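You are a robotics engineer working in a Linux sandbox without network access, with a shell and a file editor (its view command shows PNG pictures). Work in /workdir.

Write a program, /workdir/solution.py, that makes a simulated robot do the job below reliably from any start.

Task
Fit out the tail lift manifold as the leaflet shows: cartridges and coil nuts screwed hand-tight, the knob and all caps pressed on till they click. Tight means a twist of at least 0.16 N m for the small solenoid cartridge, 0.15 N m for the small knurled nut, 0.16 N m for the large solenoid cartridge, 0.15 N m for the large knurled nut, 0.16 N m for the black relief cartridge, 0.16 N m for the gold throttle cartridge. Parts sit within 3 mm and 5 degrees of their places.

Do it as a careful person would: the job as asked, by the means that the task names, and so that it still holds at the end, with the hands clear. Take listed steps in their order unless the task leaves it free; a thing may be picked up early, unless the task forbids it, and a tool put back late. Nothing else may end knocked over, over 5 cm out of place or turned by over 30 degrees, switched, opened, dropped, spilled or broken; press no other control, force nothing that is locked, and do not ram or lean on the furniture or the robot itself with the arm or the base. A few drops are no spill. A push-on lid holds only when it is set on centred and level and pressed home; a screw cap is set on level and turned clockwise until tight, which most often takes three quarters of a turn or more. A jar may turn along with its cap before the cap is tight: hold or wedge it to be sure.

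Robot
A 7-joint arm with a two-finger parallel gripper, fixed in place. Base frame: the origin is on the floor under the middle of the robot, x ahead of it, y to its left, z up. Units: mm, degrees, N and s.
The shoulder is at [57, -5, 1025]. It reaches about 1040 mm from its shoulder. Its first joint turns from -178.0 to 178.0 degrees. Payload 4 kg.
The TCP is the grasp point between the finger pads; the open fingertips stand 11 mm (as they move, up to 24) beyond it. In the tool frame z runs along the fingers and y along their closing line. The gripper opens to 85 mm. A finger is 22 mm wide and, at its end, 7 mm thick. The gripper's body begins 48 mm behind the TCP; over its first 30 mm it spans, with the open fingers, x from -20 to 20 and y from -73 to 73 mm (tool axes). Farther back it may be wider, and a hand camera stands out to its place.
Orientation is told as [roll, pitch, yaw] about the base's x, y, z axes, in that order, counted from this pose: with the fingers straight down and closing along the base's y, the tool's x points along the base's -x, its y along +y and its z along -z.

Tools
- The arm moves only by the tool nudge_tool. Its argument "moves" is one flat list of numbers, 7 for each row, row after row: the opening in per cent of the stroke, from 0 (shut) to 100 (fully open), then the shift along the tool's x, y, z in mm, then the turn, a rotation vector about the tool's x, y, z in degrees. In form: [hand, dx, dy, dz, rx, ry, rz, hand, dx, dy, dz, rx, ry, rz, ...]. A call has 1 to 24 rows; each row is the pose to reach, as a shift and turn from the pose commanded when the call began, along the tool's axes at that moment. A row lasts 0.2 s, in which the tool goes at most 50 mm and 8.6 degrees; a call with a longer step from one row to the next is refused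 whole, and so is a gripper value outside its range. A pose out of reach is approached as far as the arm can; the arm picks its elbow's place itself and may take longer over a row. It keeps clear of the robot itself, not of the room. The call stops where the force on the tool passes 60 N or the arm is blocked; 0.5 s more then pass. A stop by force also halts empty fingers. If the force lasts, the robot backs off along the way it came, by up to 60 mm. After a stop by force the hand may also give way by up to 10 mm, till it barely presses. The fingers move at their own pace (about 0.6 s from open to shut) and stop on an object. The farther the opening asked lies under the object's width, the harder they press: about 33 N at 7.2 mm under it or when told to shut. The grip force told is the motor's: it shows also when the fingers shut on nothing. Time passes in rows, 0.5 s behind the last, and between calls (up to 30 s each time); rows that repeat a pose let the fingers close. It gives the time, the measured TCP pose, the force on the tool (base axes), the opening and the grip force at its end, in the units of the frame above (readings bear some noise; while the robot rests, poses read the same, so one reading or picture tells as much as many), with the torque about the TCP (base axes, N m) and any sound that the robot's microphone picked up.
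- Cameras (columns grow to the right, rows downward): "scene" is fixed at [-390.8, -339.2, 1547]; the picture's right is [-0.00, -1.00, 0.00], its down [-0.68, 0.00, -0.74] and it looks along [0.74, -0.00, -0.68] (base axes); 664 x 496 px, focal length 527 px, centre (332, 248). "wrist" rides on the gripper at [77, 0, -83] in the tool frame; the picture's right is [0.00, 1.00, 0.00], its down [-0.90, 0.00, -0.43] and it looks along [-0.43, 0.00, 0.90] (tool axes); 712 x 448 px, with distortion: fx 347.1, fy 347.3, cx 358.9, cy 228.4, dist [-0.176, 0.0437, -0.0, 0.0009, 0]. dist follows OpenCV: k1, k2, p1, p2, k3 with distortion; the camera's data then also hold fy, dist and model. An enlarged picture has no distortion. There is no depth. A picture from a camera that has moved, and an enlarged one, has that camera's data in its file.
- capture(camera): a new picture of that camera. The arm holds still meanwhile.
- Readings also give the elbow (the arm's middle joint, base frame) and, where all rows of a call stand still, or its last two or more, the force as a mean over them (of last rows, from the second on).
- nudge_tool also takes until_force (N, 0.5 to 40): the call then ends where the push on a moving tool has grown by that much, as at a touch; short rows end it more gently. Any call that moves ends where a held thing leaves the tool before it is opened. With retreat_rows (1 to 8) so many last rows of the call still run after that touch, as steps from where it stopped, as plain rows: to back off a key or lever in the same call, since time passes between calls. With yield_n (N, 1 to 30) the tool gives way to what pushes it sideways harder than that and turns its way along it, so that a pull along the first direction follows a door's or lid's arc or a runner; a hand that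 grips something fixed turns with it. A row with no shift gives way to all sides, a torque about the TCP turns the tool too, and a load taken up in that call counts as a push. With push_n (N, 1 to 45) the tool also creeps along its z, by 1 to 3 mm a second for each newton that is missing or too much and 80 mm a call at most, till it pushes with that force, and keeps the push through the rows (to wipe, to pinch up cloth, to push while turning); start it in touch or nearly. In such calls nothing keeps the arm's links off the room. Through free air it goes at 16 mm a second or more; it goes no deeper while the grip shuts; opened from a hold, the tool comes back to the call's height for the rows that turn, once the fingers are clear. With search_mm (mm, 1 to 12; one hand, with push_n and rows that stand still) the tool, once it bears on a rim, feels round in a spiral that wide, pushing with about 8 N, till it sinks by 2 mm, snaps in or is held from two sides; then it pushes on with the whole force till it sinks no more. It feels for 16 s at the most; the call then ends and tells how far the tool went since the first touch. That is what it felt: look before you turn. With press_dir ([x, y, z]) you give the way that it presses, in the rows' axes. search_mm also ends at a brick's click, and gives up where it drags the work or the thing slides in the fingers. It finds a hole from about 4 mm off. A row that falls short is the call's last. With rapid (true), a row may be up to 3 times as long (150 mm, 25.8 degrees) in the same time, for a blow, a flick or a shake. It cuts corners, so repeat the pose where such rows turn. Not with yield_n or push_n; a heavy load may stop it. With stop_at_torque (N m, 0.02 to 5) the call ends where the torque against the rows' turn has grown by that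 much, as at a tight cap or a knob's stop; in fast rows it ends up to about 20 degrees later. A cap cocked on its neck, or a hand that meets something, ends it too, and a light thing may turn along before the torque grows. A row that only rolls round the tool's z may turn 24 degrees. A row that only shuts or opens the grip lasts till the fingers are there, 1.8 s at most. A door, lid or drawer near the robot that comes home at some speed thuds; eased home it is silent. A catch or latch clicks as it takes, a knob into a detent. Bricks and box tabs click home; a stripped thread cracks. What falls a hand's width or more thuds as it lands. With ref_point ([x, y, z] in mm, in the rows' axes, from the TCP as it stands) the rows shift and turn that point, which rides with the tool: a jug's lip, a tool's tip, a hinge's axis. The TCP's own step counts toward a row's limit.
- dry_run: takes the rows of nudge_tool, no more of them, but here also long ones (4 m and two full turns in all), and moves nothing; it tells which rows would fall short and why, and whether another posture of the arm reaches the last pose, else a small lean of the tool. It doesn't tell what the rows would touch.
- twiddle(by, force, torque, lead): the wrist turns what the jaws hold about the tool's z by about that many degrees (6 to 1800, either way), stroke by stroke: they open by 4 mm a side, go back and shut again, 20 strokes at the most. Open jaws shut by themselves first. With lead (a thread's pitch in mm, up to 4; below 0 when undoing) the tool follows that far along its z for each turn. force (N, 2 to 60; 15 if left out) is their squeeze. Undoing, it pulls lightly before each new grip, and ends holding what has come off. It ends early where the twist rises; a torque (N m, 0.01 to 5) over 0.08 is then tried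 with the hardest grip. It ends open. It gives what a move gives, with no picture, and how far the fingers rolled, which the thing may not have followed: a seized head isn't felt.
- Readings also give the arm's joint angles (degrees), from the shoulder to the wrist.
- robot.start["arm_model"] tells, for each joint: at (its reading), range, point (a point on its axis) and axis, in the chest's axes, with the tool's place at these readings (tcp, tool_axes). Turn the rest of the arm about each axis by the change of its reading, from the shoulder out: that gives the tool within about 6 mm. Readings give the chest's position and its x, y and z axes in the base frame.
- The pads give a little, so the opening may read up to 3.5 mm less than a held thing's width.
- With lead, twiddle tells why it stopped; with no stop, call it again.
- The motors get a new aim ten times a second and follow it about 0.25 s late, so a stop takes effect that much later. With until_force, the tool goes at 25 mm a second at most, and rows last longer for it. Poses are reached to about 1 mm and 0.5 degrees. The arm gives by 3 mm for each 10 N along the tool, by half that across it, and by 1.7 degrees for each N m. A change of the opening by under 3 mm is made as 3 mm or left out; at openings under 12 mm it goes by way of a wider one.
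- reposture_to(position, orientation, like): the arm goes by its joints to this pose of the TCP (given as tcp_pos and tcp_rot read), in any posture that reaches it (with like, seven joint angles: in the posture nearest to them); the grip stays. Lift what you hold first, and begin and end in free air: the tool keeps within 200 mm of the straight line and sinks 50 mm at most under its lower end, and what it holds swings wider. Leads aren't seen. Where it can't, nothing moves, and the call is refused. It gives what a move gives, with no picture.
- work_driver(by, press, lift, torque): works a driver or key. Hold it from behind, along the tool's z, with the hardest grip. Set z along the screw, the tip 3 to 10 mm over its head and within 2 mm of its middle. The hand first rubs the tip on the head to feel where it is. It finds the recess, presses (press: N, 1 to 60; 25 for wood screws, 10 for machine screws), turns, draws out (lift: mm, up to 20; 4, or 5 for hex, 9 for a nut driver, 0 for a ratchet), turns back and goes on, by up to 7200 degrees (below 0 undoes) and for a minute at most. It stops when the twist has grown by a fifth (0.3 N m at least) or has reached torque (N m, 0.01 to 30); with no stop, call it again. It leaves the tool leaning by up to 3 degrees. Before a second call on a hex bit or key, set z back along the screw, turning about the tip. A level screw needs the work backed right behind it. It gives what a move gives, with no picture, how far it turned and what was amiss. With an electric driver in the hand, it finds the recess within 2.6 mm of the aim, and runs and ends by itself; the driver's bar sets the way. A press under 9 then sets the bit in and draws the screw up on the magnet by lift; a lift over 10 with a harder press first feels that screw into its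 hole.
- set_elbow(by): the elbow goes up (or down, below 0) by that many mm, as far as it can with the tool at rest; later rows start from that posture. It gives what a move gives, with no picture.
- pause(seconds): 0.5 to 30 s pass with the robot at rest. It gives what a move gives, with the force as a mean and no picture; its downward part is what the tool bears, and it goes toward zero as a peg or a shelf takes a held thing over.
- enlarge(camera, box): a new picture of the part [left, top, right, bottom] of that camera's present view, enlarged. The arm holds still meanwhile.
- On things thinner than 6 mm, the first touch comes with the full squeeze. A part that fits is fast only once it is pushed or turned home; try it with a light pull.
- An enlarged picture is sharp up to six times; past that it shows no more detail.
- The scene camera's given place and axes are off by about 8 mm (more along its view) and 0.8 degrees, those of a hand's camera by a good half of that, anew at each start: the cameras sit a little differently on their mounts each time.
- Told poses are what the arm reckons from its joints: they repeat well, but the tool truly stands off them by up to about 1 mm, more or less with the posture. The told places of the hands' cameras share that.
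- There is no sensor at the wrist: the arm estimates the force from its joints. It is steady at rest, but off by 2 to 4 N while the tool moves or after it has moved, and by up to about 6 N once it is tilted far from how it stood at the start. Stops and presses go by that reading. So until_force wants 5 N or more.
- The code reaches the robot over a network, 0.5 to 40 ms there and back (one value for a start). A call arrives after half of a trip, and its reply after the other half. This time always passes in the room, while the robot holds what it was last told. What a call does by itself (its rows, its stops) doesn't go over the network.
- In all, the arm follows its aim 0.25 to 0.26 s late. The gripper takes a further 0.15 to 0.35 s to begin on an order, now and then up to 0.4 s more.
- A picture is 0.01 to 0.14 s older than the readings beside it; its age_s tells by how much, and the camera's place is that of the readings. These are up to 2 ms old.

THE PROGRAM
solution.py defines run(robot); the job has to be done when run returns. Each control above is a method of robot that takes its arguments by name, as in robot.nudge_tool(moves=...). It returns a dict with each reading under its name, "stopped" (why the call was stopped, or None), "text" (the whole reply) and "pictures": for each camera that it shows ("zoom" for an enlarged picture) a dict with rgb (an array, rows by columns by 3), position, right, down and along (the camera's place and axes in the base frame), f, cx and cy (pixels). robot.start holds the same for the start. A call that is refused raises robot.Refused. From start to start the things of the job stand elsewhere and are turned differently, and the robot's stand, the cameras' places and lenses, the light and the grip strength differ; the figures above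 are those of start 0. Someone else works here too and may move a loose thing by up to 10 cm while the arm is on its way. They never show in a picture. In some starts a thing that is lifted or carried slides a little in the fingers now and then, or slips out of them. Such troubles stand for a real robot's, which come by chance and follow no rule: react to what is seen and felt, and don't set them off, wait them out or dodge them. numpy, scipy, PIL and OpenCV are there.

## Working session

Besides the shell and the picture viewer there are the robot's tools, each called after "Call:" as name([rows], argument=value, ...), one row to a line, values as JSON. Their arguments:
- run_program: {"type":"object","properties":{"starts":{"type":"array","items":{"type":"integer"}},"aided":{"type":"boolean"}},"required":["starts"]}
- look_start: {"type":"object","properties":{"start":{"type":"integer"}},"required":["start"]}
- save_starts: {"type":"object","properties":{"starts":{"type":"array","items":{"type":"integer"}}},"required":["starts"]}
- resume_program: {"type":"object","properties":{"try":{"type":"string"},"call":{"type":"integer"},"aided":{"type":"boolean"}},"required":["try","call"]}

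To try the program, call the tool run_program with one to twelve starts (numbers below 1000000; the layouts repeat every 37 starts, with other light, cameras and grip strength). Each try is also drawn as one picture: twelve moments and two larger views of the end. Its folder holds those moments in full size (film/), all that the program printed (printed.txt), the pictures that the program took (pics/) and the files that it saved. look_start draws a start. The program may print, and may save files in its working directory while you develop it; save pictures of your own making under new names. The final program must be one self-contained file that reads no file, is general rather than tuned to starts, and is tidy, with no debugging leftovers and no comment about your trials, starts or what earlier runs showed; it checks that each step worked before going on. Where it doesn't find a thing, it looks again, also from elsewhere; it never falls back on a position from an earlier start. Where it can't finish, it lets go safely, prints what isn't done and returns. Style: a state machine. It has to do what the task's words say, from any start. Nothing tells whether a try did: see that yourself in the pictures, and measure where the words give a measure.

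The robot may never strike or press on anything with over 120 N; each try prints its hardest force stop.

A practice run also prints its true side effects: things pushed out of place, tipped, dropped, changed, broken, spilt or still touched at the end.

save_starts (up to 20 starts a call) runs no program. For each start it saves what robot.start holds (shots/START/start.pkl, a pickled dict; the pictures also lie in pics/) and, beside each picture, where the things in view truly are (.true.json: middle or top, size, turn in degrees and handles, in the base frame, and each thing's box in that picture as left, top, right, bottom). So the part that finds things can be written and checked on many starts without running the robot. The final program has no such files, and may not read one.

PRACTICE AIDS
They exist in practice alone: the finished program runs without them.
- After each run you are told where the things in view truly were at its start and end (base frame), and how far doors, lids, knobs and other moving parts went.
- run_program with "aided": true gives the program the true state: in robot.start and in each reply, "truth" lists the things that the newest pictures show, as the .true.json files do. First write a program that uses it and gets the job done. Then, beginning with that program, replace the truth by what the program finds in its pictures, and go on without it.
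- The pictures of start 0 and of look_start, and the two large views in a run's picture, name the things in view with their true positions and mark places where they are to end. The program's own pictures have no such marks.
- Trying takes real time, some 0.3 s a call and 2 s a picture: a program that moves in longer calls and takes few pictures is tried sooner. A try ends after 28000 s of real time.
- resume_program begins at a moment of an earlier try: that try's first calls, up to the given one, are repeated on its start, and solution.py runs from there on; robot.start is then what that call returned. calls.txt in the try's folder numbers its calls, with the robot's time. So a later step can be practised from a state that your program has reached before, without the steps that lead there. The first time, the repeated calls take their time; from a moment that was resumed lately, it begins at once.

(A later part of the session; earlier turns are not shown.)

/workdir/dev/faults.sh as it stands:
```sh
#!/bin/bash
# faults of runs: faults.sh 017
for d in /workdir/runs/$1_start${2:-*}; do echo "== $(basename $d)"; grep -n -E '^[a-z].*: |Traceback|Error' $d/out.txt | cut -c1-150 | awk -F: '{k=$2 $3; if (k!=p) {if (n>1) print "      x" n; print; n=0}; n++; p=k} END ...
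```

Call:
run_program(starts=[19,20,30,35,36,23,24,25,26,27,28,29], aided=true)

```text
start 19: the program ran to its end; ended at 2087 s after 812 calls; force stops 0; side effects: none; picture: runs/026_start19/film.png
truly, at the start (base frame, mm): small coil spacer middle [458.0, 143.0, 744.0], turned 179.0 degrees; small valve coil middle [523.0, 400.0, 760.0], turned -86.0 degrees; large coil spacer middle [771.0, 441.0, 744.0], turned -21.0 degrees; large valve coil middle [472.0, 234.0, 765.0], turned 47.0 degrees; small solenoid cartridge middle [536.0, 339.0, 753.0], turned 42.0 degrees; small knurled nut middle [495.0, 494.0, 747.0], turned -100.0 degrees; large solenoid cartridge middle [375.0, 432.0, 758.0], turned 23.0 degrees; large knurled nut middle [422.0, 342.0, 747.0], turned 84.0 degrees; black relief cartridge middle [543.0, 574.0, 757.0], turned -37.0 degrees; gold throttle cartridge middle [442.0, 582.0, 753.0], turned -52.0 degrees; orange tamper cap middle [506.0, -339.0, 752.0], turned 60.0 degrees; green throttle knob middle [438.0, 27.0, 749.0], turned 174.0 degrees; red port cap middle [512.0, -28.0, 748.0], turned 164.0 degrees; yellow port cap middle [619.0, -125.0, 748.0], turned -38.0 degrees; yellow port cap middle [669.0, -128.0, 748.0], turned -49.0 degrees; black port cap middle [491.0, -216.0, 748.0], turned -174.0 degrees
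truly, at the end (base frame, mm): small coil spacer middle [636.0, 186.0, 827.0], turned -172.0 degrees; small valve coil middle [641.0, 185.0, 851.0], turned -89.0 degrees; large valve coil middle [641.0, 116.0, 856.0], turned -91.0 degrees; small solenoid cartridge middle [636.0, 185.0, 828.0], turned 61.0 degrees; small knurled nut middle [636.0, 185.0, 878.0], turned -146.0 degrees; large solenoid cartridge middle [636.0, 115.0, 833.0], turned -166.0 degrees; large knurled nut middle [636.0, 115.0, 888.0], turned 40.0 degrees; black relief cartridge middle [636.0, 45.0, 814.0], turned -14.0 degrees; gold throttle cartridge middle [636.0, -25.0, 807.0], turned -165.0 degrees; orange tamper cap middle [636.0, 45.0, 842.0], turned -140.0 degrees; green throttle knob middle [636.0, -25.0, 838.0], turned 173.0 degrees; red port cap middle [576.0, 200.0, 825.0], turned -152.0 degrees; yellow port cap middle [576.0, 120.0, 825.0], turned 66.0 degrees; yellow port cap middle [576.0, 40.0, 825.0], turned 41.0 degrees; black port cap middle [576.0, 80.0, 825.0], turned -101.0 degrees; yellow port cap middle [576.0, 160.0, 825.0], turned 95.0 degrees
left 0 [] bad 0 [] faults 1 t=2086 real=2006

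start 20: the program ran to its end; ended at 2087 s after 809 calls; force stops 0; side effects: none; picture: runs/026_start20/film.png
truly, at the start (base frame, mm): small coil spacer middle [685.0, 41.0, 744.0], turned -157.0 degrees; small valve coil middle [779.0, -143.0, 760.0], turned 18.0 degrees; large coil spacer middle [575.0, -309.0, 744.0], turned -136.0 degrees; large valve coil middle [595.0, 102.0, 765.0], turned -93.0 degrees; small solenoid cartridge middle [774.0, 98.0, 753.0], turned 89.0 degrees; small knurled nut middle [553.0, -32.0, 747.0], turned -127.0 degrees; large solenoid cartridge middle [472.0, 44.0, 758.0], turned 172.0 degrees; large knurled nut middle [308.0, -247.0, 747.0], turned -34.0 degrees; black relief cartridge middle [627.0, -205.0, 757.0], turned 132.0 degrees; gold throttle cartridge middle [326.0, -49.0, 752.0], turned 22.0 degrees; orange tamper cap middle [391.0, -164.0, 752.0], turned 68.0 degrees; green throttle knob middle [86.0, -403.0, 749.0], turned 173.0 degrees; red port cap middle [146.0, -533.0, 748.0], turned 131.0 degrees; yellow port cap middle [379.0, -505.0, 748.0], turned -147.0 degrees; yellow port cap middle [316.0, -613.0, 748.0], turned 168.0 degrees; black port cap middle [316.0, -448.0, 748.0], turned 92.0 degrees
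truly, at the end (base frame, mm): black relief cartridge middle [446.0, -312.0, 814.0], turned -59.0 degrees; gold throttle cartridge middle [397.0, -361.0, 807.0], turned 176.0 degrees; orange tamper cap middle [446.0, -312.0, 842.0], turned -135.0 degrees; green throttle knob middle [397.0, -361.0, 838.0], turned -143.0 degrees; red port cap middle [513.0, -160.0, 825.0], turned -154.0 degrees; yellow port cap middle [485.0, -188.0, 825.0], turned -27.0 degrees; yellow port cap middle [400.0, -273.0, 825.0], turned -132.0 degrees; black port cap middle [428.0, -245.0, 825.0], turned 154.0 degrees; yellow port cap middle [457.0, -216.0, 825.0], turned -7.0 degrees; yellow port cap middle [372.0, -301.0, 825.0], turned 17.0 degrees; blue port cap middle [344.0, -330.0, 825.0], turned -164.0 degrees; manifold leaflet middle [635.0, -463.0, 873.0], turned -140.0 degrees
left 0 [] bad 0 [] faults 0 t=2086 real=1951

start 30: the program ran to its end; ended at 2661 s after 1001 calls; force stops 0; side effects: mf knob on the floor; picture: runs/026_start30/film.png
truly, at the start (base frame, mm): small coil spacer middle [465.0, -30.0, 744.0], turned -172.0 degrees; small valve coil middle [779.0, 28.0, 760.0], turned -151.0 degrees; large coil spacer middle [684.0, 19.0, 744.0], turned -56.0 degrees; large valve coil middle [588.0, 79.0, 765.0], turned 1.0 degrees; small solenoid cartridge middle [633.0, -109.0, 753.0], turned -53.0 degrees; small knurled nut middle [398.0, -122.0, 747.0], turned 138.0 degrees; large solenoid cartridge middle [824.0, -97.0, 758.0], turned 145.0 degrees; large knurled nut middle [359.0, -160.0, 747.0], turned -147.0 degrees; black relief cartridge middle [478.0, -452.0, 757.0], turned -53.0 degrees; gold throttle cartridge middle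 [764.0, -178.0, 753.0], turned -125.0 degrees; green throttle knob middle [391.0, -225.0, 749.0], turned -50.0 degrees; red port cap middle [240.0, -332.0, 748.0], turned 96.0 degrees; yellow port cap middle [246.0, -531.0, 748.0], turned 138.0 degrees; yellow port cap middle [299.0, -345.0, 748.0], turned -152.0 degrees; black port cap middle [-5.0, -497.0, 748.0], turned 70.0 degrees; yellow port cap middle [303.0, -237.0, 748.0], turned 39.0 degrees
truly, at the end (base frame, mm): small coil spacer middle [545.0, -283.0, 827.0], turned 175.0 degrees; small valve coil middle [549.0, -287.0, 851.0], turned -133.0 degrees; large valve coil middle [499.0, -337.0, 856.0], turned -134.0 degrees; small solenoid cartridge middle [545.0, -284.0, 828.0], turned 16.0 degrees; small knurled nut middle [545.0, -284.0, 878.0], turned 111.0 degrees; large solenoid cartridge middle [496.0, -333.0, 833.0], turned 106.0 degrees; large knurled nut middle [496.0, -333.0, 888.0], turned -173.0 degrees; black relief cartridge middle [446.0, -383.0, 814.0], turned -180.0 degrees; gold throttle cartridge middle [397.0, -432.0, 807.0], turned 134.0 degrees; orange tamper cap middle [446.0, -383.0, 842.0], turned -129.0 degrees; green throttle knob middle [4.0, -342.0, 9.0], turned -110.0 degrees; red port cap middle [513.0, -231.0, 825.0], turned 157.0 degrees; yellow port cap middle [400.0, -344.0, 825.0], turned 121.0 degrees; yellow port cap middle [457.0, -287.0, 825.0], turned -92.0 degrees; black port cap middle [428.0, -315.0, 825.0], turned 160.0 degrees; yellow port cap middle [485.0, -259.0, 825.0], turned 99.0 degrees
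left 1 ['green throttle knob at FC'] bad 1 ['FC:green throttle knob:[-392.8   89.8 -829. ] 0 0'] faults 7 t=2661 real=2397

start 35: the simulator could not run this start; take another

start 36: the simulator could not run this start; take another

start 23: the program ran to its end; ended at 2209 s after 826 calls; force stops 0; side effects: none; picture: runs/026_start23/film.png
truly, at the start (base frame, mm): small coil spacer middle [368.0, -230.0, 744.0], turned -108.0 degrees; small valve coil middle [681.0, -188.0, 760.0], turned -176.0 degrees; large coil spacer middle [334.0, -331.0, 744.0], turned 173.0 degrees; large valve coil middle [636.0, 97.0, 765.0], turned 39.0 degrees; small solenoid cartridge middle [682.0, 23.0, 753.0], turned -49.0 degrees; small knurled nut middle [539.0, -123.0, 747.0], turned -128.0 degrees; large solenoid cartridge middle [834.0, -90.0, 758.0], turned -163.0 degrees; large knurled nut middle [424.0, -182.0, 747.0], turned 166.0 degrees; black relief cartridge middle [470.0, -84.0, 757.0], turned -92.0 degrees; gold throttle cartridge middle [537.0, -9.0, 753.0], turned 48.0 degrees; orange tamper cap middle [30.0, -548.0, 752.0], turned -12.0 degrees; green throttle knob middle [124.0, -657.0, 749.0], turned -56.0 degrees; red port cap middle [245.0, -335.0, 748.0], turned 142.0 degrees; yellow port cap middle [242.0, -268.0, 748.0], turned 151.0 degrees; yellow port cap middle [84.0, -486.0, 748.0], turned -103.0 degrees; black port cap middle [363.0, -290.0, 748.0], turned -135.0 degrees
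truly, at the end (base frame, mm): small coil spacer middle [545.0, -283.0, 827.0], turned -108.0 degrees; small valve coil middle [549.0, -287.0, 851.0], turned -133.0 degrees; large valve coil middle [499.0, -337.0, 856.0], turned -135.0 degrees; small solenoid cartridge middle [545.0, -284.0, 828.0], turned 15.0 degrees; small knurled nut middle [545.0, -284.0, 878.0], turned -159.0 degrees; large solenoid cartridge middle [496.0, -333.0, 833.0], turned -150.0 degrees; large knurled nut middle [496.0, -333.0, 888.0], turned 139.0 degrees; black relief cartridge middle [446.0, -383.0, 814.0], turned -60.0 degrees; gold throttle cartridge middle [397.0, -432.0, 807.0], turned 135.0 degrees; orange tamper cap middle [446.0, -383.0, 842.0], turned 177.0 degrees; green throttle knob middle [397.0, -432.0, 838.0], turned -11.0 degrees; red port cap middle [513.0, -231.0, 825.0], turned -158.0 degrees; yellow port cap middle [485.0, -259.0, 825.0], turned -134.0 degrees; yellow port cap middle [372.0, -372.0, 825.0], turned -14.0 degrees; black port cap middle [429.0, -315.0, 825.0], turned -89.0 degrees; yellow port cap middle [457.0, -287.0, 825.0], turned -142.0 degrees
left 0 [] bad 0 [] faults 1 t=2209 real=2089

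start 24: the program ran to its end; ended at 2562 s after 1061 calls; force stops 0; side effects: none; picture: runs/026_start24/film.png
truly, at the start (base frame, mm): small coil spacer middle [616.0, -236.0, 744.0], turned 12.0 degrees; small valve coil middle [544.0, 36.0, 760.0], turned 110.0 degrees; large coil spacer middle [455.0, -25.0, 744.0], turned -10.0 degrees; large valve coil middle [377.0, -191.0, 765.0], turned 27.0 degrees; small solenoid cartridge middle [597.0, 116.0, 753.0], turned -112.0 degrees; small knurled nut middle [252.0, -166.0, 747.0], turned 105.0 degrees; large solenoid cartridge middle [502.0, -351.0, 758.0], turned 141.0 degrees; large knurled nut middle [345.0, -80.0, 747.0], turned -89.0 degrees; black relief cartridge middle [471.0, -74.0, 757.0], turned 132.0 degrees; gold throttle cartridge middle [308.0, -246.0, 753.0], turned -52.0 degrees; orange tamper cap middle [253.0, -447.0, 752.0], turned 37.0 degrees; green throttle knob middle [47.0, -403.0, 749.0], turned -87.0 degrees; red port cap middle [202.0, -266.0, 748.0], turned 64.0 degrees; yellow port cap middle [68.0, -489.0, 748.0], turned 44.0 degrees; yellow port cap middle [394.0, -502.0, 748.0], turned 95.0 degrees; black port cap middle [227.0, -360.0, 748.0], turned -126.0 degrees
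truly, at the end (base frame, mm): small coil spacer middle [510.0, -249.0, 827.0], turned 28.0 degrees; small valve coil middle [513.0, -252.0, 851.0], turned -135.0 degrees; large valve coil middle [464.0, -301.0, 856.0], turned -135.0 degrees; small solenoid cartridge middle [510.0, -248.0, 828.0], turned 151.0 degrees; large solenoid cartridge middle [460.0, -298.0, 833.0], turned 150.0 degrees; large knurled nut middle [460.0, -298.0, 888.0], turned -110.0 degrees; black relief cartridge middle [411.0, -347.0, 814.0], turned 165.0 degrees; gold throttle cartridge middle [361.0, -397.0, 807.0], turned 78.0 degrees; orange tamper cap middle [411.0, -347.0, 842.0], turned -174.0 degrees; green throttle knob middle [361.0, -397.0, 838.0], turned -57.0 degrees; yellow port cap middle [337.0, -337.0, 825.0], turned 43.0 degrees; yellow port cap middle [450.0, -224.0, 825.0], turned 172.0 degrees; black port cap middle [393.0, -280.0, 825.0], turned -79.0 degrees; yellow port cap middle [421.0, -252.0, 825.0], turned 34.0 degrees; yellow port cap middle [365.0, -308.0, 825.0], turned 141.0 degrees; blue port cap middle [308.0, -365.0, 825.0], turned -166.0 degrees
left 0 [] bad 0 [] faults 5 t=2561 real=2212

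start 25: the simulator could not run this start; take another

start 26: the simulator could not run this start; take another

start 27: the program ran to its end; ended at 2220 s after 850 calls; force stops 0; side effects: none; picture: runs/026_start27/film.png
truly, at the start (base frame, mm): small coil spacer middle [450.0, -162.0, 744.0], turned -132.0 degrees; small valve coil middle [791.0, -134.0, 760.0], turned 70.0 degrees; large coil spacer middle [611.0, -326.0, 744.0], turned 89.0 degrees; large valve coil middle [583.0, -117.0, 765.0], turned 116.0 degrees; small solenoid cartridge middle [687.0, -275.0, 753.0], turned 171.0 degrees; small knurled nut middle [237.0, -407.0, 747.0], turned -120.0 degrees; large solenoid cartridge middle [362.0, -212.0, 758.0], turned -102.0 degrees; large knurled nut middle [489.0, -505.0, 747.0], turned -17.0 degrees; black relief cartridge middle [329.0, -379.0, 757.0], turned 96.0 degrees; gold throttle cartridge middle [504.0, -239.0, 753.0], turned 75.0 degrees; orange tamper cap middle [318.0, -276.0, 752.0], turned 160.0 degrees; green throttle knob middle [291.0, -829.0, 749.0], turned -84.0 degrees; red port cap middle [195.0, -368.0, 748.0], turned 108.0 degrees; yellow port cap middle [363.0, -641.0, 748.0], turned -110.0 degrees; yellow port cap middle [126.0, -445.0, 748.0], turned -147.0 degrees; black port cap middle [288.0, -667.0, 748.0], turned 170.0 degrees
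truly, at the end (base frame, mm): small coil spacer middle [510.0, -389.0, 827.0], turned -115.0 degrees; small valve coil middle [514.0, -393.0, 851.0], turned -134.0 degrees; large valve coil middle [464.0, -443.0, 856.0], turned -136.0 degrees; small solenoid cartridge middle [510.0, -390.0, 828.0], turned -45.0 degrees; small knurled nut middle [510.0, -390.0, 878.0], turned -128.0 degrees; large solenoid cartridge middle [460.0, -439.0, 833.0], turned 151.0 degrees; large knurled nut middle [460.0, -439.0, 888.0], turned -46.0 degrees; black relief cartridge middle [411.0, -489.0, 814.0], turned 120.0 degrees; gold throttle cartridge middle [361.0, -538.0, 807.0], turned -60.0 degrees; orange tamper cap middle [411.0, -489.0, 842.0], turned -126.0 degrees; green throttle knob middle [361.0, -538.0, 838.0], turned -99.0 degrees; red port cap middle [478.0, -337.0, 825.0], turned -177.0 degrees; yellow port cap middle [421.0, -393.0, 825.0], turned -141.0 degrees; yellow port cap middle [365.0, -450.0, 825.0], turned -162.0 degrees; black port cap middle [393.0, -422.0, 825.0], turned 157.0 degrees; yellow port cap middle [336.0, -478.0, 825.0], turned 8.0 degrees
left 0 [] bad 0 [] faults 1 t=2220 real=2068

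start 28: the simulator could not run this start; take another

start 29: the simulator could not run this start; take another
```

```bash
cd /workdir; ls runs | tail -14; dev/faults.sh 026 2>&1 | cut -c1-200 | head -60
```

```text
025_start34
025_start6
026_start19
026_start20
026_start23
026_start24
026_start25
026_start26
026_start27
026_start28
026_start29
026_start30
026_start35
026_start36
== 026_start19
788:small valve coil at SV1: the small valve coil is no longer there
== 026_start20
== 026_start23
161:yellow port cap at B1: the yellow port cap is not between the fingers
== 026_start24
69:manifold: the pictures of the manifold do not agree
      x3
595:gold throttle cartridge at FC: the part is not to be made out in the fingers
939:large solenoid cartridge at SV2: the part cannot be set down as it is held
== 026_start25
== 026_start26
== 026_start27
659:large solenoid cartridge at SV2: the large solenoid cartridge has slipped out of the fingers
== 026_start28
== 026_start29
== 026_start30
648:large solenoid cartridge at SV2: the large solenoid cartridge is not what lies there
1206:green throttle knob at FC: the green throttle knob has slipped out of the fingers
1277:green throttle knob at FC: the part does not go on
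      x4
1501:green throttle knob at FC: the green throttle knob had to be put down where it was
== 026_start35
== 026_start36
```

```bash
cd /workdir; grep -n "knob" runs/026_start30/out.txt | head -40 | cut -c1-220; cat dev/show.sh
```

```text
1184:CHOOSE green throttle knob at FC t=2111 real=2020 cpu=208
1185:  plan green throttle knob at [ -36.99 -124.64  -59.25] tilt 0 tooltilt 0 phi 0 tip [0.   0.   6.75] w 30 open 46 cost 7.1 aside False
1186:APPROACH green throttle knob at FC t=2111 real=2020 cpu=209
1192:TAKE green throttle knob at FC t=2119 real=2025 cpu=209
1202:CARRY_OVER green throttle knob at FC t=2132 real=2032 cpu=209
1206:green throttle knob at FC: the green throttle knob has slipped out of the fingers
1207:RECOVER green throttle knob at FC t=2141 real=2038 cpu=210
1209:CHOOSE green throttle knob at FC t=2142 real=2039 cpu=210
1210:SEEK green throttle knob at FC t=2142 real=2039 cpu=210
1218:CHOOSE green throttle knob at FC t=2151 real=2047 cpu=211
1219:  plan green throttle knob at [ 30.28 115.82 -58.89] tilt 0 tooltilt 0 phi 0 tip [0.   0.   3.62] w 30 open 46 cost 9.0 aside False
1220:APPROACH green throttle knob at FC t=2151 real=2047 cpu=212
1221:EXAMINE green throttle knob at FC t=2151 real=2047 cpu=212
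1227:CHOOSE green throttle knob at FC t=2159 real=2053 cpu=213
1228:  plan green throttle knob at [ 30.42 115.66 -58.31] tilt 0 tooltilt 0 phi 0 tip [0.   0.   3.62] w 30 open 46 cost 8.5 aside False
1229:APPROACH green throttle knob at FC t=2159 real=2054 cpu=213
1237:TAKE green throttle knob at FC t=2174 real=2062 cpu=214
1247:CARRY_OVER green throttle knob at FC t=2188 real=2071 cpu=214
1256:SET_ON green throttle knob at FC t=2196 real=2079 cpu=215
1262:CARRY_OVER green throttle knob at FC t=2236 real=2107 cpu=215
1271:SET_ON green throttle knob at FC t=2239 real=2112 cpu=216
1277:green throttle knob at FC: the part does not go on
1278:RECOVER green throttle knob at FC t=2279 real=2143 cpu=216
1279:UNLOAD green throttle knob at FC t=2279 real=2143 cpu=216
1280:CARRY_OVER green throttle knob at FC t=2279 real=2143 cpu=216
1288:PUT_ASIDE green throttle knob at FC t=2286 real=2150 cpu=216
1293:CHOOSE green throttle knob at FC t=2295 real=2155 cpu=216
1294:  plan green throttle knob at [300.  20. -59.] tilt 0 tooltilt 0 phi 0 tip [-0.   -0.    3.63] w 30 open 46 cost 5.2 aside False
1295:APPROACH green throttle knob at FC t=2295 real=2155 cpu=216
1296:EXAMINE green throttle knob at FC t=2295 real=2155 cpu=216
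1302:CHOOSE green throttle knob at FC t=2299 real=2159 cpu=217
1303:  plan green throttle knob at [300.07  19.96 -58.49] tilt 0 tooltilt 0 phi 0 tip [-0.   -0.    3.62] w 30 open 46 cost 5.2 aside False
1304:APPROACH green throttle knob at FC t=2299 real=2159 cpu=217
1310:TAKE green throttle knob at FC t=2304 real=2163 cpu=218
1320:CARRY_OVER green throttle knob at FC t=2315 real=2169 cpu=218
1329:SET_ON green throttle knob at FC t=2322 real=2175 cpu=218
1334:CARRY_OVER green throttle knob at FC t=2344 real=2191 cpu=218
1343:SET_ON green throttle knob at FC t=2347 real=2196 cpu=219
1349:green throttle knob at FC: the part does not go on
1350:RECOVER green throttle knob at FC t=2387 real=2219 cpu=219
#!/bin/bash
# show.sh run_start from to
sed -n "$2,$3p" /workdir/runs/$1/out.txt | sed -e "s/{'until_force': /uf/; s/{'stop_at_torque': /sat/; s/}//; s/  */ /g; s/ nudge / /; s/ real=.*//" -e 's/ j\[[^]]*\]//' | cut -c1-${4:-150}
```

```bash
cd /workdir; dev/show.sh 026_start30 1202 1292 170; dev/show.sh 026_start30 1470 1510 170; cat dev/pics.py
```

```text
CARRY_OVER green throttle knob at FC t=2132
 lane (53, 153) 0.3s
 c815 2138s n24 p[185.89 101.13 -4.6 ] w29.2 F[ 1. -1.2 0.1] T-0.17 
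 c816 2141s n12 p[103.22 58.93 84.5 ] w0.0 F[ 0.4 -1.3 1.4] T-0.16 STOP 9: the held thing left the tool 
green throttle knob at FC: the green throttle knob has slipped out of the fingers
RECOVER green throttle knob at FC t=2141
 c817 2142s n4 p[103.15 59.14 114.8 ] w0.0 F[ 1.9 0.1 -1.3] T-0.11 
CHOOSE green throttle knob at FC t=2142
SEEK green throttle knob at FC t=2142
 c818 2144s n1 p[103.22 59.07 114.5 ] w85.2 F[ 1.8 0. -1.2] T-0.11 
 c819 2146s n7 p[165.16 26.25 154. ] w85.2 F[ 0.2 -1.2 1.4] T-0.21 
 c820 2148s pause n0 p[165.02 26.39 153.8 ] w85.2 F[ 0.1 -1.2 1.4] T-0.2 
 pic 193
 c822 2150s n6 p[ 33. 26.2 153.6] w85.2 F[ 0.7 1. -0.3] T-0.32 
 c823 2151s pause n0 p[ 33.28 26.2 153.3 ] w85.2 F[ 0.6 0.9 -0.2] T-0.3 
 pic 194
CHOOSE green throttle knob at FC t=2151
 plan green throttle knob at [ 30.28 115.82 -58.89] tilt 0 tooltilt 0 phi 0 tip [0. 0. 3.62] w 30 open 46 cost 9.0 aside False
APPROACH green throttle knob at FC t=2151
EXAMINE green throttle knob at FC t=2151
 c825 2158s n16 p[ 62.92 116.78 32.9 ] w85.2 F[ 1.4 0.2 -1.1] T-0.05 
 c826 2159s pause n0 p[ 62.85 116.85 33.3 ] w85.2 F[ 1.5 0.3 -1.2] T-0.05 
 pic 195
 pic 196
 hollow 0.0
CHOOSE green throttle knob at FC t=2159
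 plan green throttle knob at [ 30.42 115.66 -58.31] tilt 0 tooltilt 0 phi 0 tip [0. 0. 3.62] w 30 open 46 cost 8.5 aside False
APPROACH green throttle knob at FC t=2159
 c829 2164s set_e n0 {'by': 300 p[ 62.78 116.92 33.4 ] w85.2 F[ 0.2 -0.7 -1.9] T-0.17 
 c830 2170s n24 p[ 36.34 114.38 60.1 ] w76.3 F[ 0.9 -1.5 0.2] T-0.18 
 c831 2173s n11 p[ 30.4 115.93 25.6 ] w76.3 F[ 0. -1.4 -1.2] T-0.09 
 c832 2174s pause n0 p[ 30.68 115.93 25.8 ] w76.3 F[ 0.1 -1.4 -1.1] T-0.09 
 pic 197
 pic 198
 fit settle/approach [-0.03 0.1 0.23 0. 0. 0. ] share 0.99
TAKE green throttle knob at FC t=2174
 c835 2177s n1 p[ 31.03 115.86 25.6 ] w46.4 F[-0.3 -1. 0.4] T-0.09 
 c836 2179s n4 p[ 30.11 115.37 -3.5 ] w46.4 F[2.1 0.2 0.7] T-0.06 
 c837 2181s n7 uf8 p[ 30.89 115.16 -36.4 ] w46.4 F[ 2.2 -0.9 -1. ] T-0.14 
 pic 199
 fit settle/take [-0.32 0.04 -0.12 0. 0. 0. ] share 0.97
 c839 2184s n3 uf7 p[ 30.75 115.16 -39.3 ] w46.4 F[ 1.4 -0.3 -1.8] T-0.14 
 c840 2186s n1 p[ 30.82 115.23 -39.1 ] w29.5 F[ 1.4 -0.4 -1.8] T-0.14 
 c841 2187s n2 uf20 p[ 30.61 115.44 -30.9 ] w29.5 F[ 2. -2.2 0.3] T-0.2 
 c842 2188s n2 p[ 30.47 115.44 -14.7 ] w29.5 F[ 1.7 1.4 -1. ] T-0.18 
CARRY_OVER green throttle knob at FC t=2188
 lane (50, 150) 0.6s
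 c843 2195s n24 p[104.28 25.48 75.9 ] w29.5 F[ 1.1 0.3 -0.7] T-0.1 
 c844 2196s pause n0 p[104.28 25.48 75.9 ] w29.5 F[ 1.2 0.3 -0.7] T-0.1 
 pic 200
 pic 201
 fit measure_hold/carry_over [ 0.52 -0.78 0.23 -0.2 0.14 -0.02] share 0.96
 fit measure_hold/carry_over [ 0.01 -0.01 -0.02 -0.13 -0.01 -0.01] share 0.98
 fit sighted/carry_over [-0.07 0.13 0.14 0.01 -0. -0.02] share 0.99
SET_ON green throttle knob at FC t=2196
 c847 2198s n3 p[105.83 24.63 65.6 ] w29.5 F[ 0.7 -0.9 -0.4] T-0.15 
 c848 2200s n10 uf7 p[105.83 25.06 63.1 ] w29.5 F[ 1.2 0.6 -0.8] T-0.13 STOP 5: touch 
 c849 2218s n3 {'push_n': 10, 'search_mm': 3 p[102.51 27.82 60.7 ] w28.3 F[-0.9 5.9 8.5] T-0.09 
 c850 2235s n3 {'push_n': 10, 'search_mm': 3 p[98.83 29.09 60.7 ] w28.1 F[-1.6 0.8 7. ] T-0.2 
 c851 2236s n2 p[98.27 30.22 71.4 ] w28.1 F[ 1.5 -1.2 -0.7] T-0.15 
CARRY_OVER green throttle knob at FC t=2236
 lane (6, 150) 0.1s
 c852 2238s n5 p[104.91 25.13 75.9 ] w28.1 F[-1. -0.2 -1.1] T-0.08 
 c853 2239s pause n0 p[104.91 25.27 76. ] w28.1 F[-0.9 -0.1 -1.1] T-0.07 
 pic 202
 pic 203
 fit measure_hold/carry_over [-0.52 0.08 -1.85 0.01 -0.61 -0. ] share 0.98
 fit measure_hold/carry_over [ 0.03 0. -0.03 0.01 -0.07 -0. ] share 1.00
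 fit sighted/carry_over [-0.08 0.38 -0.1 0.01 -0. -0.01] share 1.00
SET_ON green throttle knob at FC t=2239
 c856 2242s n3 p[104.98 25.2 63.6 ] w28.1 F[ 1.1 -0.8 2.8] T-0.1 
 c857 2244s n10 uf7 p[105.12 25.76 60.7 ] w28.1 F[-0.4 -0.1 1.2] T-0.06 STOP 6: touch 
 c858 2261s n3 {'push_n': 10, 'search_mm': 3 p[103.71 29.44 61. ] w28.1 F[3.7 2.4 7.6] T-0.1 
 c859 2278s n3 {'push_n': 10, 'search_mm': 3 p[101.17 32.98 60.7 ] w28.1 F[2.5 3. 7.2] T-0.13 
 c860 2279s n2 p[104.06 32.91 69.5 ] w28.1 F[ 2.5 -0.5 0.3] T-0.04 
green throttle knob at FC: the part does not go on
RECOVER green throttle knob at FC t=2279
UNLOAD green throttle knob at FC t=2279
CARRY_OVER green throttle knob at FC t=2279
 lane (26, 148) 0.1s
 c861 2285s n21 p[299.72 18.8 -9.9 ] w28.1 F[ 1.7 1.6 -0.1] T-0.23 
 c862 2286s pause n0 p[299.51 19.02 -9.5 ] w28.1 F[2.1 0.8 0.5] T-0.22 
 pic 204
 pic 205
 fit measure_hold/carry_over [-0.42 -0.21 -0.42 -0. -0.1 -0. ] share 0.97
 fit measure_hold/carry_over [-0. 0. -0.01 0.02 0.01 -0. ] share 1.00
PUT_ASIDE green throttle knob at FC t=2286
 c865 2289s n7 uf7 p[300.43 19.93 -36.9 ] w28.1 F[ 0.2 -1. 0.1] T-0.15 
 c866 2292s n15 uf6 p[300.5 20. -41.3] w28.1 F[ 0.7 -0.2 -0.3] T-0.08 STOP 8: touch 
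 c867 2293s n1 p[300.57 20.08 -41.4 ] w40.0 F[ 1. 0.4 -0.1] T-0.08 
 c868 2295s n6 p[301.06 19.72 24.9 ] w40.0 F[ 0.5 -0.4 -1.8] T-0.16 
 pic 234
 fit measure_hold/carry_over [ 0.01 -0.1 -0.69 0. -0.01 -0.01] share 1.00
 fit measure_hold/carry_over [ 0.01 -0. -0.01 0.01 -0.01 -0.01] share 1.00
 fit sighted/carry_over [ 0.24 0.27 -0.2 0.01 -0. -0.01] share 0.98
SET_ON green throttle knob at FC t=2553
 c972 2555s n3 p[105.34 25.27 64.8 ] w27.6 F[ 0.7 -1.7 1. ] T-0.19 
 c973 2557s n10 uf7 p[105.19 25.69 62.2 ] w27.6 F[0.9 0. 1.6] T-0.15 STOP 5: touch 
 c974 2574s n3 {'push_n': 10, 'search_mm': 3 p[109.58 26.26 61.7 ] w27.6 F[ 2.5 -2.1 9.7] T-0.17 
 c975 2591s n3 {'push_n': 10, 'search_mm': 3 p[113.47 26.47 61.4 ] w27.6 F[ 2.9 -4.8 8. ] T-0.09 
 c976 2592s n2 p[113.47 23.22 70.5 ] w27.6 F[ 2.3 -1. 1.8] T-0.14 
CARRY_OVER green throttle knob at FC t=2592
 lane (6, 149) 0.1s
 c977 2594s n5 p[105.41 25.62 75.7 ] w27.6 F[-0.4 -1.3 0.6] T-0.17 
 c978 2596s pause n0 p[105.41 25.62 75.6 ] w27.6 F[-0.3 -1.2 0.6] T-0.17 
 pic 235
 pic 236
 fit measure_hold/carry_over [-0.15 -0.15 -0.54 0.01 -0.45 -0.01] share 0.99
 fit measure_hold/carry_over [ 0.01 -0. 0. 0. -0.11 -0.01] share 1.00
 fit sighted/carry_over [ 0.02 0.24 -0.11 0.03 -0. -0.01] share 1.00
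SET_ON green throttle knob at FC t=2596
 c981 2598s n3 p[105.48 25.27 64.6 ] w27.6 F[-0.2 -0.1 -1. ] T-0.24 
 c982 2600s n10 uf7 p[105.48 25.27 61.7 ] w27.6 F[-0.9 -0.6 0. ] T-0.16 STOP 5: touch 
 c983 2617s n3 {'push_n': 10, 'search_mm': 3 p[109.72 26.12 61.4 ] w27.6 F[ 2.3 -1.3 5.2] T-0.31 
 c984 2634s n3 {'push_n': 10, 'search_mm': 3 p[113.33 26.47 61.4 ] w27.6 F[ 3.8 -3.1 8.3] T-0.18 
 c985 2635s n2 p[113.68 23.57 69.7 ] w27.6 F[0.6 0. 0.5] T-0.08 
green throttle knob at FC: the part does not go on
RECOVER green throttle knob at FC t=2635
UNLOAD green throttle knob at FC t=2635
 c986 2637s n24 uf6 p[113.96 23.57 61.6 ] w27.6 F[-1.1 -1. 0.1] T-0.12 STOP 6: touch 
 c987 2638s n1 p[113.89 23.64 61.5 ] w40.0 F[-0.8 -1.1 -0.3] T-0.13 
 c988 2640s n6 p[113.75 24.35 127.7 ] w40.0 F[ 1.1 -2. -0.9] T-0.25 ['heard: thud']
green throttle knob at FC: the green throttle knob had to be put down where it was
RECOVER green throttle knob at FC t=2640
 c989 2642s n4 p[113.82 23.71 157.5 ] w40.0 F[ 0.4 -0.5 -0.6] T-0.18 
CHOOSE t=2642
FINISH t=2642
 c990 2644s n9 p[114.25 24.14 257.1 ] w40.0 F[ 1.1 0.5 -0.7] T-0.23 
 c991 2646s n1 p[114.17 24.21 256.9 ] w85.2 F[ 1. 0.6 -0.6] T-0.23 
 c992 2650s n14 p[-71.52 -40.25 114.1 ] w85.2 F[-0.4 -1.5 0.9] T-0.15 
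 c993 2651s pause n0 p[-71.73 -40.04 114.3 ] w85.2 F[-0.3 -1.4 1. ] T-0.15 
 pic 237
"""pics.py out.png run:idx,idx ... ; draws believed loose parts (red), current part (blue), fixed (none)"""
exec(open('/workdir/dev/lib.py').read())
ims=[]; W=int(os.environ.get('W',534)); C=int(os.environ.get('C',3))
for arg in sys.argv[2:]:
    run,idx=arg.split(':'); L=load('/workdir/runs/'+run)
    for i in map(int,idx.split(',')):
        l=L[i]; v=vw(l,l['fix'],l['gains']); im=bgr(v,float(os.environ.get('G',1)))
        if not os.environ.get('RAW'):
            for n,f in l['loose'] or []: draw(im,v,Thing(BYNAME[n].shape,f))
            if l['part']:
                k=BYNAME[l['part'][0]]; draw(im,v,Thing(k.shape,l['tcp']@inverse(l['hold']) if l['held'] else l['part'][1]),(255,0,0))
        cv2.putText(im,f"{run[-7:]} {i} {l['tag']}",(5,22),0,.7,(255,0,255),2)
        ims.append(cv2.resize(im,(W,W*448//712),interpolation=cv2.INTER_AREA))
        if l['part'] and os.environ.get('T'):
            print(i,l['part'][0],'belief',carry(l['part'][1],BYNAME[l['part'][0]].shape.middle),[(t['centre'],t['yaw'],t['tilt']) for t in l['truth'] or [] if t['name']==l['part'][0]])
while len(ims)%C: ims.append(ims[0]*0)
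cv2.imwrite(sys.argv[1],np.vstack([np.hstack(ims[i:i+C]) for i in range(0,len(ims),C)]))
```

```bash
cd /workdir; dev/show.sh 026_start24 1 12 170;  dev/show.sh 026_start24 60 80 170; grep -n "manifold:\|fix\|SURVEY\|LOCATE" runs/026_start24/out.txt | cut -c1-200; ls runs/026_start25; cat runs/026_start25/* 2>/dev/null | head -20
```

```text
LOCATE red port cap at P t=0
 c1 1s n1 p[ 489.2 -7.6 1043.1] w85.1 F[-0.1 -0.1 0. ] T-0.02 
 c2 12s repos n0 p[ 426. -294.6 1052.4] w85.1 F[ 1.1 0.8 -1.1] T-0.23 
 c3 13s pause n0 p[ 426.2 -294.5 1052.2] w85.1 F[ 1.1 0.8 -1. ] T-0.25 
 pic 0
SURVEY red port cap at P t=13
 c5 18s n18 p[-389.01 -179.64 220.3 ] w85.1 F[ 1.3 -0.7 0.3] T-0.19 
 c6 19s pause n0 p[-388.86 -179.37 220.4 ] w85.1 F[ 1.3 -0.8 0.4] T-0.18 
 pic 1
 c8 21s n7 p[-219.18 -164.12 223.8 ] w85.1 F[1.3 0. 0.6] T-0.33 
 c9 22s pause n0 p[-219.61 -164.09 223.6 ] w85.1 F[1.3 0. 0.7] T-0.33 
 pic 2
 c58 84s n8 p[-90.69 -10.47 70.2 ] w85.1 F[-0.4 -2.7 0.5] T-0.23 
 c59 85s pause n0 p[-90.4 -10.49 70.1 ] w85.1 F[-0.5 -2.7 0.5] T-0.23 
 pic 17
 c61 88s n14 p[-90.2 -9.22 69.5 ] w85.1 F[-1.3 -0.1 0.2] T-0.13 
 c62 89s pause n0 p[-90.27 -9.29 69.8 ] w85.1 F[-1.3 -0.1 0.2] T-0.14 
 pic 18
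 c64 93s n14 p[-89.48 -10.32 69.9 ] w85.1 F[ 0. -0.4 0.3] T-0.11 
 c65 94s pause n0 p[-89.62 -10.31 70.2 ] w85.1 F[ 0. -0.4 0.3] T-0.1 
 pic 19
manifold: the pictures of the manifold do not agree
RECOVER red port cap at P t=94
 c67 97s n4 p[-89.99 -2.4 100.8 ] w85.1 F[-2.1 -1.7 -0.4] T-0.16 
LOCATE red port cap at P t=97
 c68 97s n1 p[-89.85 -2.42 100.4 ] w85.1 F[-2.1 -1.7 -0.4] T-0.16 
 c69 104s repos n0 p[201.25 -10.44 244.3 ] w85.1 F[1.1 0.5 0.5] T-0.11 
 c70 104s pause n0 p[201. -10.13 244.1 ] w85.1 F[1.2 0.4 0.5] T-0.1 
 pic 20
SURVEY red port cap at P t=104
 c72 109s n18 p[-388.36 -180.67 220.3 ] w85.1 F[ 0.8 -0.2 -0.3] T-0.08 
 c73 110s pause n0 p[-388.21 -180.54 220.3 ] w85.1 F[ 0.7 -0.3 -0.3] T-0.07 
 pic 21
1:LOCATE red port cap at P t=0 real=0 cpu=1
6:SURVEY red port cap at P t=13 real=8 cpu=4
69:manifold: the pictures of the manifold do not agree
72:LOCATE red port cap at P t=97 real=75 cpu=8
77:SURVEY red port cap at P t=104 real=91 cpu=11
141:manifold: the pictures of the manifold do not agree
144:LOCATE red port cap at P t=220 real=753 cpu=55
149:SURVEY red port cap at P t=236 real=770 cpu=57
212:manifold: the pictures of the manifold do not agree
215:LOCATE red port cap at P t=341 real=832 cpu=60
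220:SURVEY red port cap at P t=349 real=838 cpu=62
280:  fix [ 3.95  3.41  4.21 -0.45  0.29  0.2 ] M [ 417.04 -304.72  808.     -0.     -0.   -134.95] found 19 []
out.txt
pics
printed.txt
solution.py
LOCATE red port cap at P t=0 real=0 cpu=1
    c1 1s nudge n1  p[ 462.7   60.1 1120.4] w85.2 F[0. 0. 0.] T0.0 j[-35  26 -70  77  24  94 149]  
    c2 11s repos n0  p[ 383.  -342.4 1052.4] w85.2 F[ 1.7 -0.4 -0.1] T-0.1 j[-50   8  -3 100  -1  51   3]  
    c3 12s pause n0  p[ 383.1 -342.2 1052.7] w85.2 F[ 1.7 -0.5 -0.1] T-0.09 j[-50   8  -3 100  -1  51   3]  
    pic 0
SURVEY red port cap at P t=12 real=8 cpu=3
    c5 16s nudge n14  p[-420.73 -162.92  224.5 ] w85.2 F[-0.4 -1.4  0.9] T0.01 j[ 14  21 -12  89  32  65 -82]  
    c6 17s pause n0  p[-420.8  -163.13  224.2 ] w85.2 F[-0.3 -1.1  0.9] T0.0 j[ 14  21 -12  89  32  65 -82]  
    pic 1
    c8 20s nudge n8  p[-221.04 -164.19  222.9 ] w85.2 F[0.7 0.7 1.8] T-0.04 j[ -1  -2  -7 117  25  51 -65]  
    c9 21s pause n0  p[-221.32 -164.05  223.  ] w85.2 F[0.9 0.8 1.8] T-0.06 j[ -1  -2  -7 117  25  51 -65]  
    pic 2
    c11 23s nudge n8  p[  -0.64 -164.12  222.9 ] w85.2 F[-1.6 -0.5 -0.2] T0.08 j[-14 -20  24 130  16  45 -16]  
    c12 24s pause n0  p[  -0.85 -164.05  222.8 ] w85.2 F[-1.7 -0.5 -0.2] T0.09 j[-14 -20  23 130  16  45 -16]  
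    pic 3
    c14 26s nudge n8  p[ 199.47 -164.4   223.2 ] w85.2 F[0.4 0.8 0.6] T0.01 j[ -3 -24  72 119  12  47  26]  
    c15 27s pause n0  p[ 199.33 -164.4   223.1 ] w85.2 F[0.4 0.8 0.5] T0.01 j[ -3 -24  72 119  12  47  26]  
    pic 4
    c17 29s set_e n0 {'by': 300} p[ 199.33 -164.4   223.1 ] w85.2 F[0.  0.2 2.3] T0.07 j[-17 -12  69 119  -8  47  47]  
    c18 32s nudge n8  p[ 379.57 -163.91  223.6 ] w85.2 F[1.1 0.1 1.3] T-0.22 j[-70  27  63  94 -51  77  99]  
```

```bash
cd /workdir; for s in 25 26 28 29 35 36; do echo "== $s"; grep -E '^[A-Z_]+ ' runs/026_start$s/out.txt | tail -1; tail -2 runs/026_start$s/out.txt | cut -c1-160; ls -la --time-style=full-iso runs/026_start$s/out.txt | cut -c30-; done; ls -la --time-style=full-iso runs/026_start{19,20,23,24,27,30}/out.txt | cut -c30-; grep -o "real=[0-9]*" runs/026_start24/out.txt | head -12 | tr '\n' ' '; free -m; df -h /workdir | tail -1
```

```text
== 25
SURVEY red port cap at P t=12 real=8 cpu=3
    c64 95s pause n0  p[-89.94  -9.76  70.  ] w85.2 F[-1.2  0.7  1.1] T-0.04 j[-67  42 -52  97  37  60  48]  
    pic 19
 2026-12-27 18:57:00.070751751 +0000 runs/026_start25/out.txt
== 26
SURVEY red port cap at P t=10 real=8 cpu=2
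    c61 87s pause n0  p[-90.16 -10.39  69.5 ] w85.1 F[ 0.6 -0.2  1.1] T0.06 j[ 28  37 -19  89  14  56  84]  
    pic 19
 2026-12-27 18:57:25.766750597 +0000 runs/026_start26/out.txt
== 28
SURVEY red port cap at P t=14 real=12 cpu=4
    c61 91s pause n0  p[-90.37  -9.9   69.7 ] w85.1 F[-3.   0.6  2.1] T-0.12 j[-53  46 -30  75  23  65  65]  
    pic 19
 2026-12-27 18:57:34.422750208 +0000 runs/026_start28/out.txt
== 29
SURVEY red port cap at P t=11 real=11 cpu=3
    c63 89s pause n0  p[-89.73 -10.11  70.4 ] w85.1 F[-0.4  1.9 -1.4] T-0.1 j[-48  41 -29  84  22  60  59]  
    pic 19
 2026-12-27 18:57:31.126750356 +0000 runs/026_start29/out.txt
== 35
SURVEY red port cap at P t=10 real=8 cpu=3
    c63 89s pause n0  p[-89.94  -9.76  70.2 ] w85.3 F[-1.2 -0.5 -0.1] T-0.16 j[-60  40 -32  89  23  58  67]  
    pic 19
 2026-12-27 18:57:08.378751378 +0000 runs/026_start35/out.txt
== 36
SURVEY red port cap at P t=9 real=7 cpu=3
    c65 91s pause n0  p[-89.66 -10.75  69.9 ] w85.3 F[-1.1 -1.6 -1.1] T-0.14 j[-44  43 -32  82  24  62  52]  
    pic 19
 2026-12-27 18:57:10.598751278 +0000 runs/026_start36/out.txt
40 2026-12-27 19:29:15.750664822 +0000 runs/026_start19/out.txt
09 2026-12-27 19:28:32.738666753 +0000 runs/026_start20/out.txt
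21 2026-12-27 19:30:36.386661200 +0000 runs/026_start23/out.txt
49 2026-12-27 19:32:55.894654935 +0000 runs/026_start24/out.txt
86 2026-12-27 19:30:47.634660695 +0000 runs/026_start27/out.txt
33 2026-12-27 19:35:44.678647355 +0000 runs/026_start30/out.txt
real=0 real=8 real=74 real=75 real=91 real=751 real=753 real=770 real=831 real=832 real=838 real=939                total        used        free      shared  buff/cache   available
Mem:            3984         388        3233          13         610        3595
Swap:              0           0           0
/dev/vda        252G   14G   68G  17% /
```

```bash
cd /workdir; export OMP_NUM_THREADS=1 OPENBLAS_NUM_THREADS=1; T=1 RAW=1 python dev/pics.py tmp/a.png 026_start30:191,195,196,198,199,201
```

```text
191 green throttle knob belief [ 391.39 -225.01  748.87] [([391.0, -225.0, 749.0], -50.0, 0)]
195 green throttle knob belief [ 513.5  -442.83  749.11] [([513.0, -443.0, 749.0], -113.0, 180)]
196 green throttle knob belief [ 513.29 -442.65  749.28] [([513.0, -443.0, 749.0], -113.0, 180)]
198 green throttle knob belief [ 513.19 -442.78  749.83] [([513.0, -443.0, 749.0], -113.0, 180)]
199 green throttle knob belief [ 513.14 -442.54  750.34] [([513.0, -443.0, 749.0], -113.0, 180)]
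201 green throttle knob belief [ 513.14 -442.54  750.34] [([397.0, -431.0, 864.0], 37.0, 180)]
```

View /workdir/tmp/a.png

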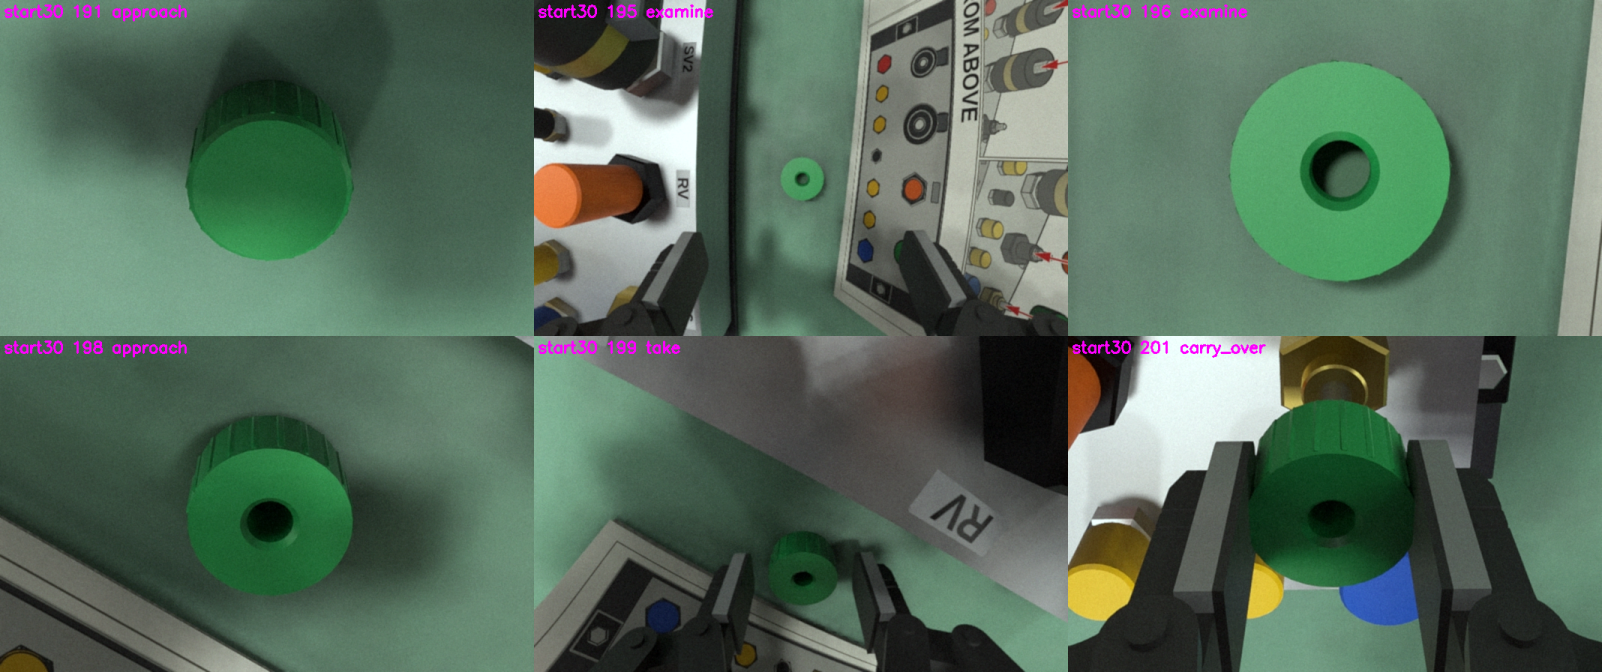

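```bash
cd /workdir; (dmesg 2>/dev/null | grep -i -E "oom|killed" | tail -8) | cut -c1-220; cat runs/026_start25/printed.txt | tail -5; cat dev/lib.py; ls tmp/*.py | tr '\n' ' '
```

```text
import glob,pickle,sys,time,json,os
for _f in sorted(glob.glob('/workdir/src/[a-z]_*.py')): exec(compile(open(_f).read(),_f,'exec'))
sys.path.insert(0,'/workdir/dev'); from mont import mont
np.set_printoptions(precision=2,suppress=True,linewidth=200)
def load(d):
    L=pickle.load(open(d+'/log.pkl','rb'))
    for l in L:
        if 'pic' in l and 'rgb' not in l['pic']: l['pic']['rgb']=cv2.imdecode(l['png'],1)
    return L
def bgr(v,gain=1.): return np.clip(v.rgb[...,::-1]*gain,0,255).astype(np.uint8).copy()
def dots(im,px,col=(0,0,255),r=1.,k=1):
    for p in px: cv2.circle(im,tuple(int(x) for x in np.round(((p+.5)*k-.5)*16)),int(16*r),col,-1,16,4)
def draw(im,v,t,col=(0,0,255),k=1):
    p,_=t.shape.outline(carry(inverse(t.frame),v.eye),3/v.scale(t.middle)/k); dots(im,v.project(carry(t.frame,p)),col,.8,k)
def vw(l,fix=np.eye(4),gains=np.ones(3)): return View(l['pic'],fix,gains,[Thing(fingers(round(l['width'])),l['tcp'])])
DATA=[d for d in sorted(glob.glob('/workdir/runs/01[13]_start*')) if not d.endswith(('start5','start21'))]
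def touchz(d): return [float(x.split()[1]) for x in open(d+'/out.txt') if x.startswith('touch')][0]
BYNAME={s.kind.name:s.kind for s in STEPS}
def true_thing(t):
    k=BYNAME[t['name']]; R=rot('z',t['yaw'])@rot('x',t['tilt']); c=np.array(t['centre'],float)
    if k is TAMPER and t['tilt']>30: R=rot('z',t['yaw'])@rot('y',t['tilt'])
    elif t['tilt']>30: R=rot('z',t['yaw']-90)@rot('y',t['tilt'])
    return Thing(k.shape,pose(c-R@k.shape.middle,R),k)
def truths(L):
    out=[]
    for l in L:
        for t in l['truth'] or []:
            if t['name'] in BYNAME and not any(o['name']==t['name'] and o['centre']==t['centre'] for o in out): out.append(t)
    return out
def bench_of(l):
    b=Bench(l['M'],l['leaflet'],l['top']); b.loose=[Thing(BYNAME[n].shape,f,BYNAME[n],1.,True) for n,f in l['loose']]
    b.fitted={STEPS[i]:Thing(STEPS[i].kind.shape,f,STEPS[i].kind) for i,f in l['fitted']}; return b
def part_of(l,b): return min((t for t in b.loose if t.kind.name==l['part'][0]),key=lambda t:np.linalg.norm(t.frame[:3,3]-l['part'][1][:3,3]))
def V(l): return vw(l,l['fix'],l['gains'])
class Rb: pass
def job_of(run,i,L=None):
    L=L or load('/workdir/runs/'+run); l=L[i]; r=Rb(); r.start=pickle.load(open('/workdir/shots/%d/start.pkl'%(int(run.split('start')[1])%37),'rb')); J=Job(r)
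    J.manifold,J.fix,J.gains,J.bench=l['M'],l['fix'],l['gains'],bench_of(l); J.todo=STEPS[l['step']:]
    J.arm.reply=dict(r.start,tcp_pos=l['tcp'][:3,3],tcp_rot=Rotation.from_matrix(l['tcp'][:3,:3]@downward(0)).as_euler('xyz',degrees=True),width=l['width']); J.arm.reply['joint angles']=l['joints']; J.arm.aim=l['tcp']
    if l['part']:
        k=BYNAME[l['part'][0]]; J.part=Thing(k.shape,l['part'][1],k) if l['held'] or not any(t.kind is k for t in J.bench.loose) else part_of(l,J.bench)
    if l['held']: J.held=True; J.hold=Hold(l['hold'],l['width'],l['width'])
    return J
tmp/ba.py tmp/d1.py tmp/e1.py tmp/e2.py tmp/e3.py tmp/e4.py tmp/e5.py tmp/e6.py tmp/find.py tmp/hist.py tmp/hist2.py tmp/nl.py tmp/ortho.py tmp/p.py tmp/q.py tmp/q2.py tmp/q3.py tmp/stats.py tmp/t10.py tmp/t11.py tmp/t12.py tmp/t13.py tmp/t14.py tmp/t15.py tmp/t2.py tmp/t3.py tmp/t4.py tmp/t5.py tmp/t6.py tmp/t7.py tmp/t8.py tmp/t9.py tmp/t_c.py tmp/t_ov.py tmp/t_plan.py tmp/t_res.py tmp/top.py tmp/ud.py tmp/ud2.py tmp/v1.py tmp/w.py 
```

```bash
cd /workdir; export OMP_NUM_THREADS=1 OPENBLAS_NUM_THREADS=1; RAW=1 W=400 C=4 python dev/pics.py tmp/a.png 026_start24:0,20,40,60,11,12,13,14,15,16,17,18
```

```text
(no output)
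```

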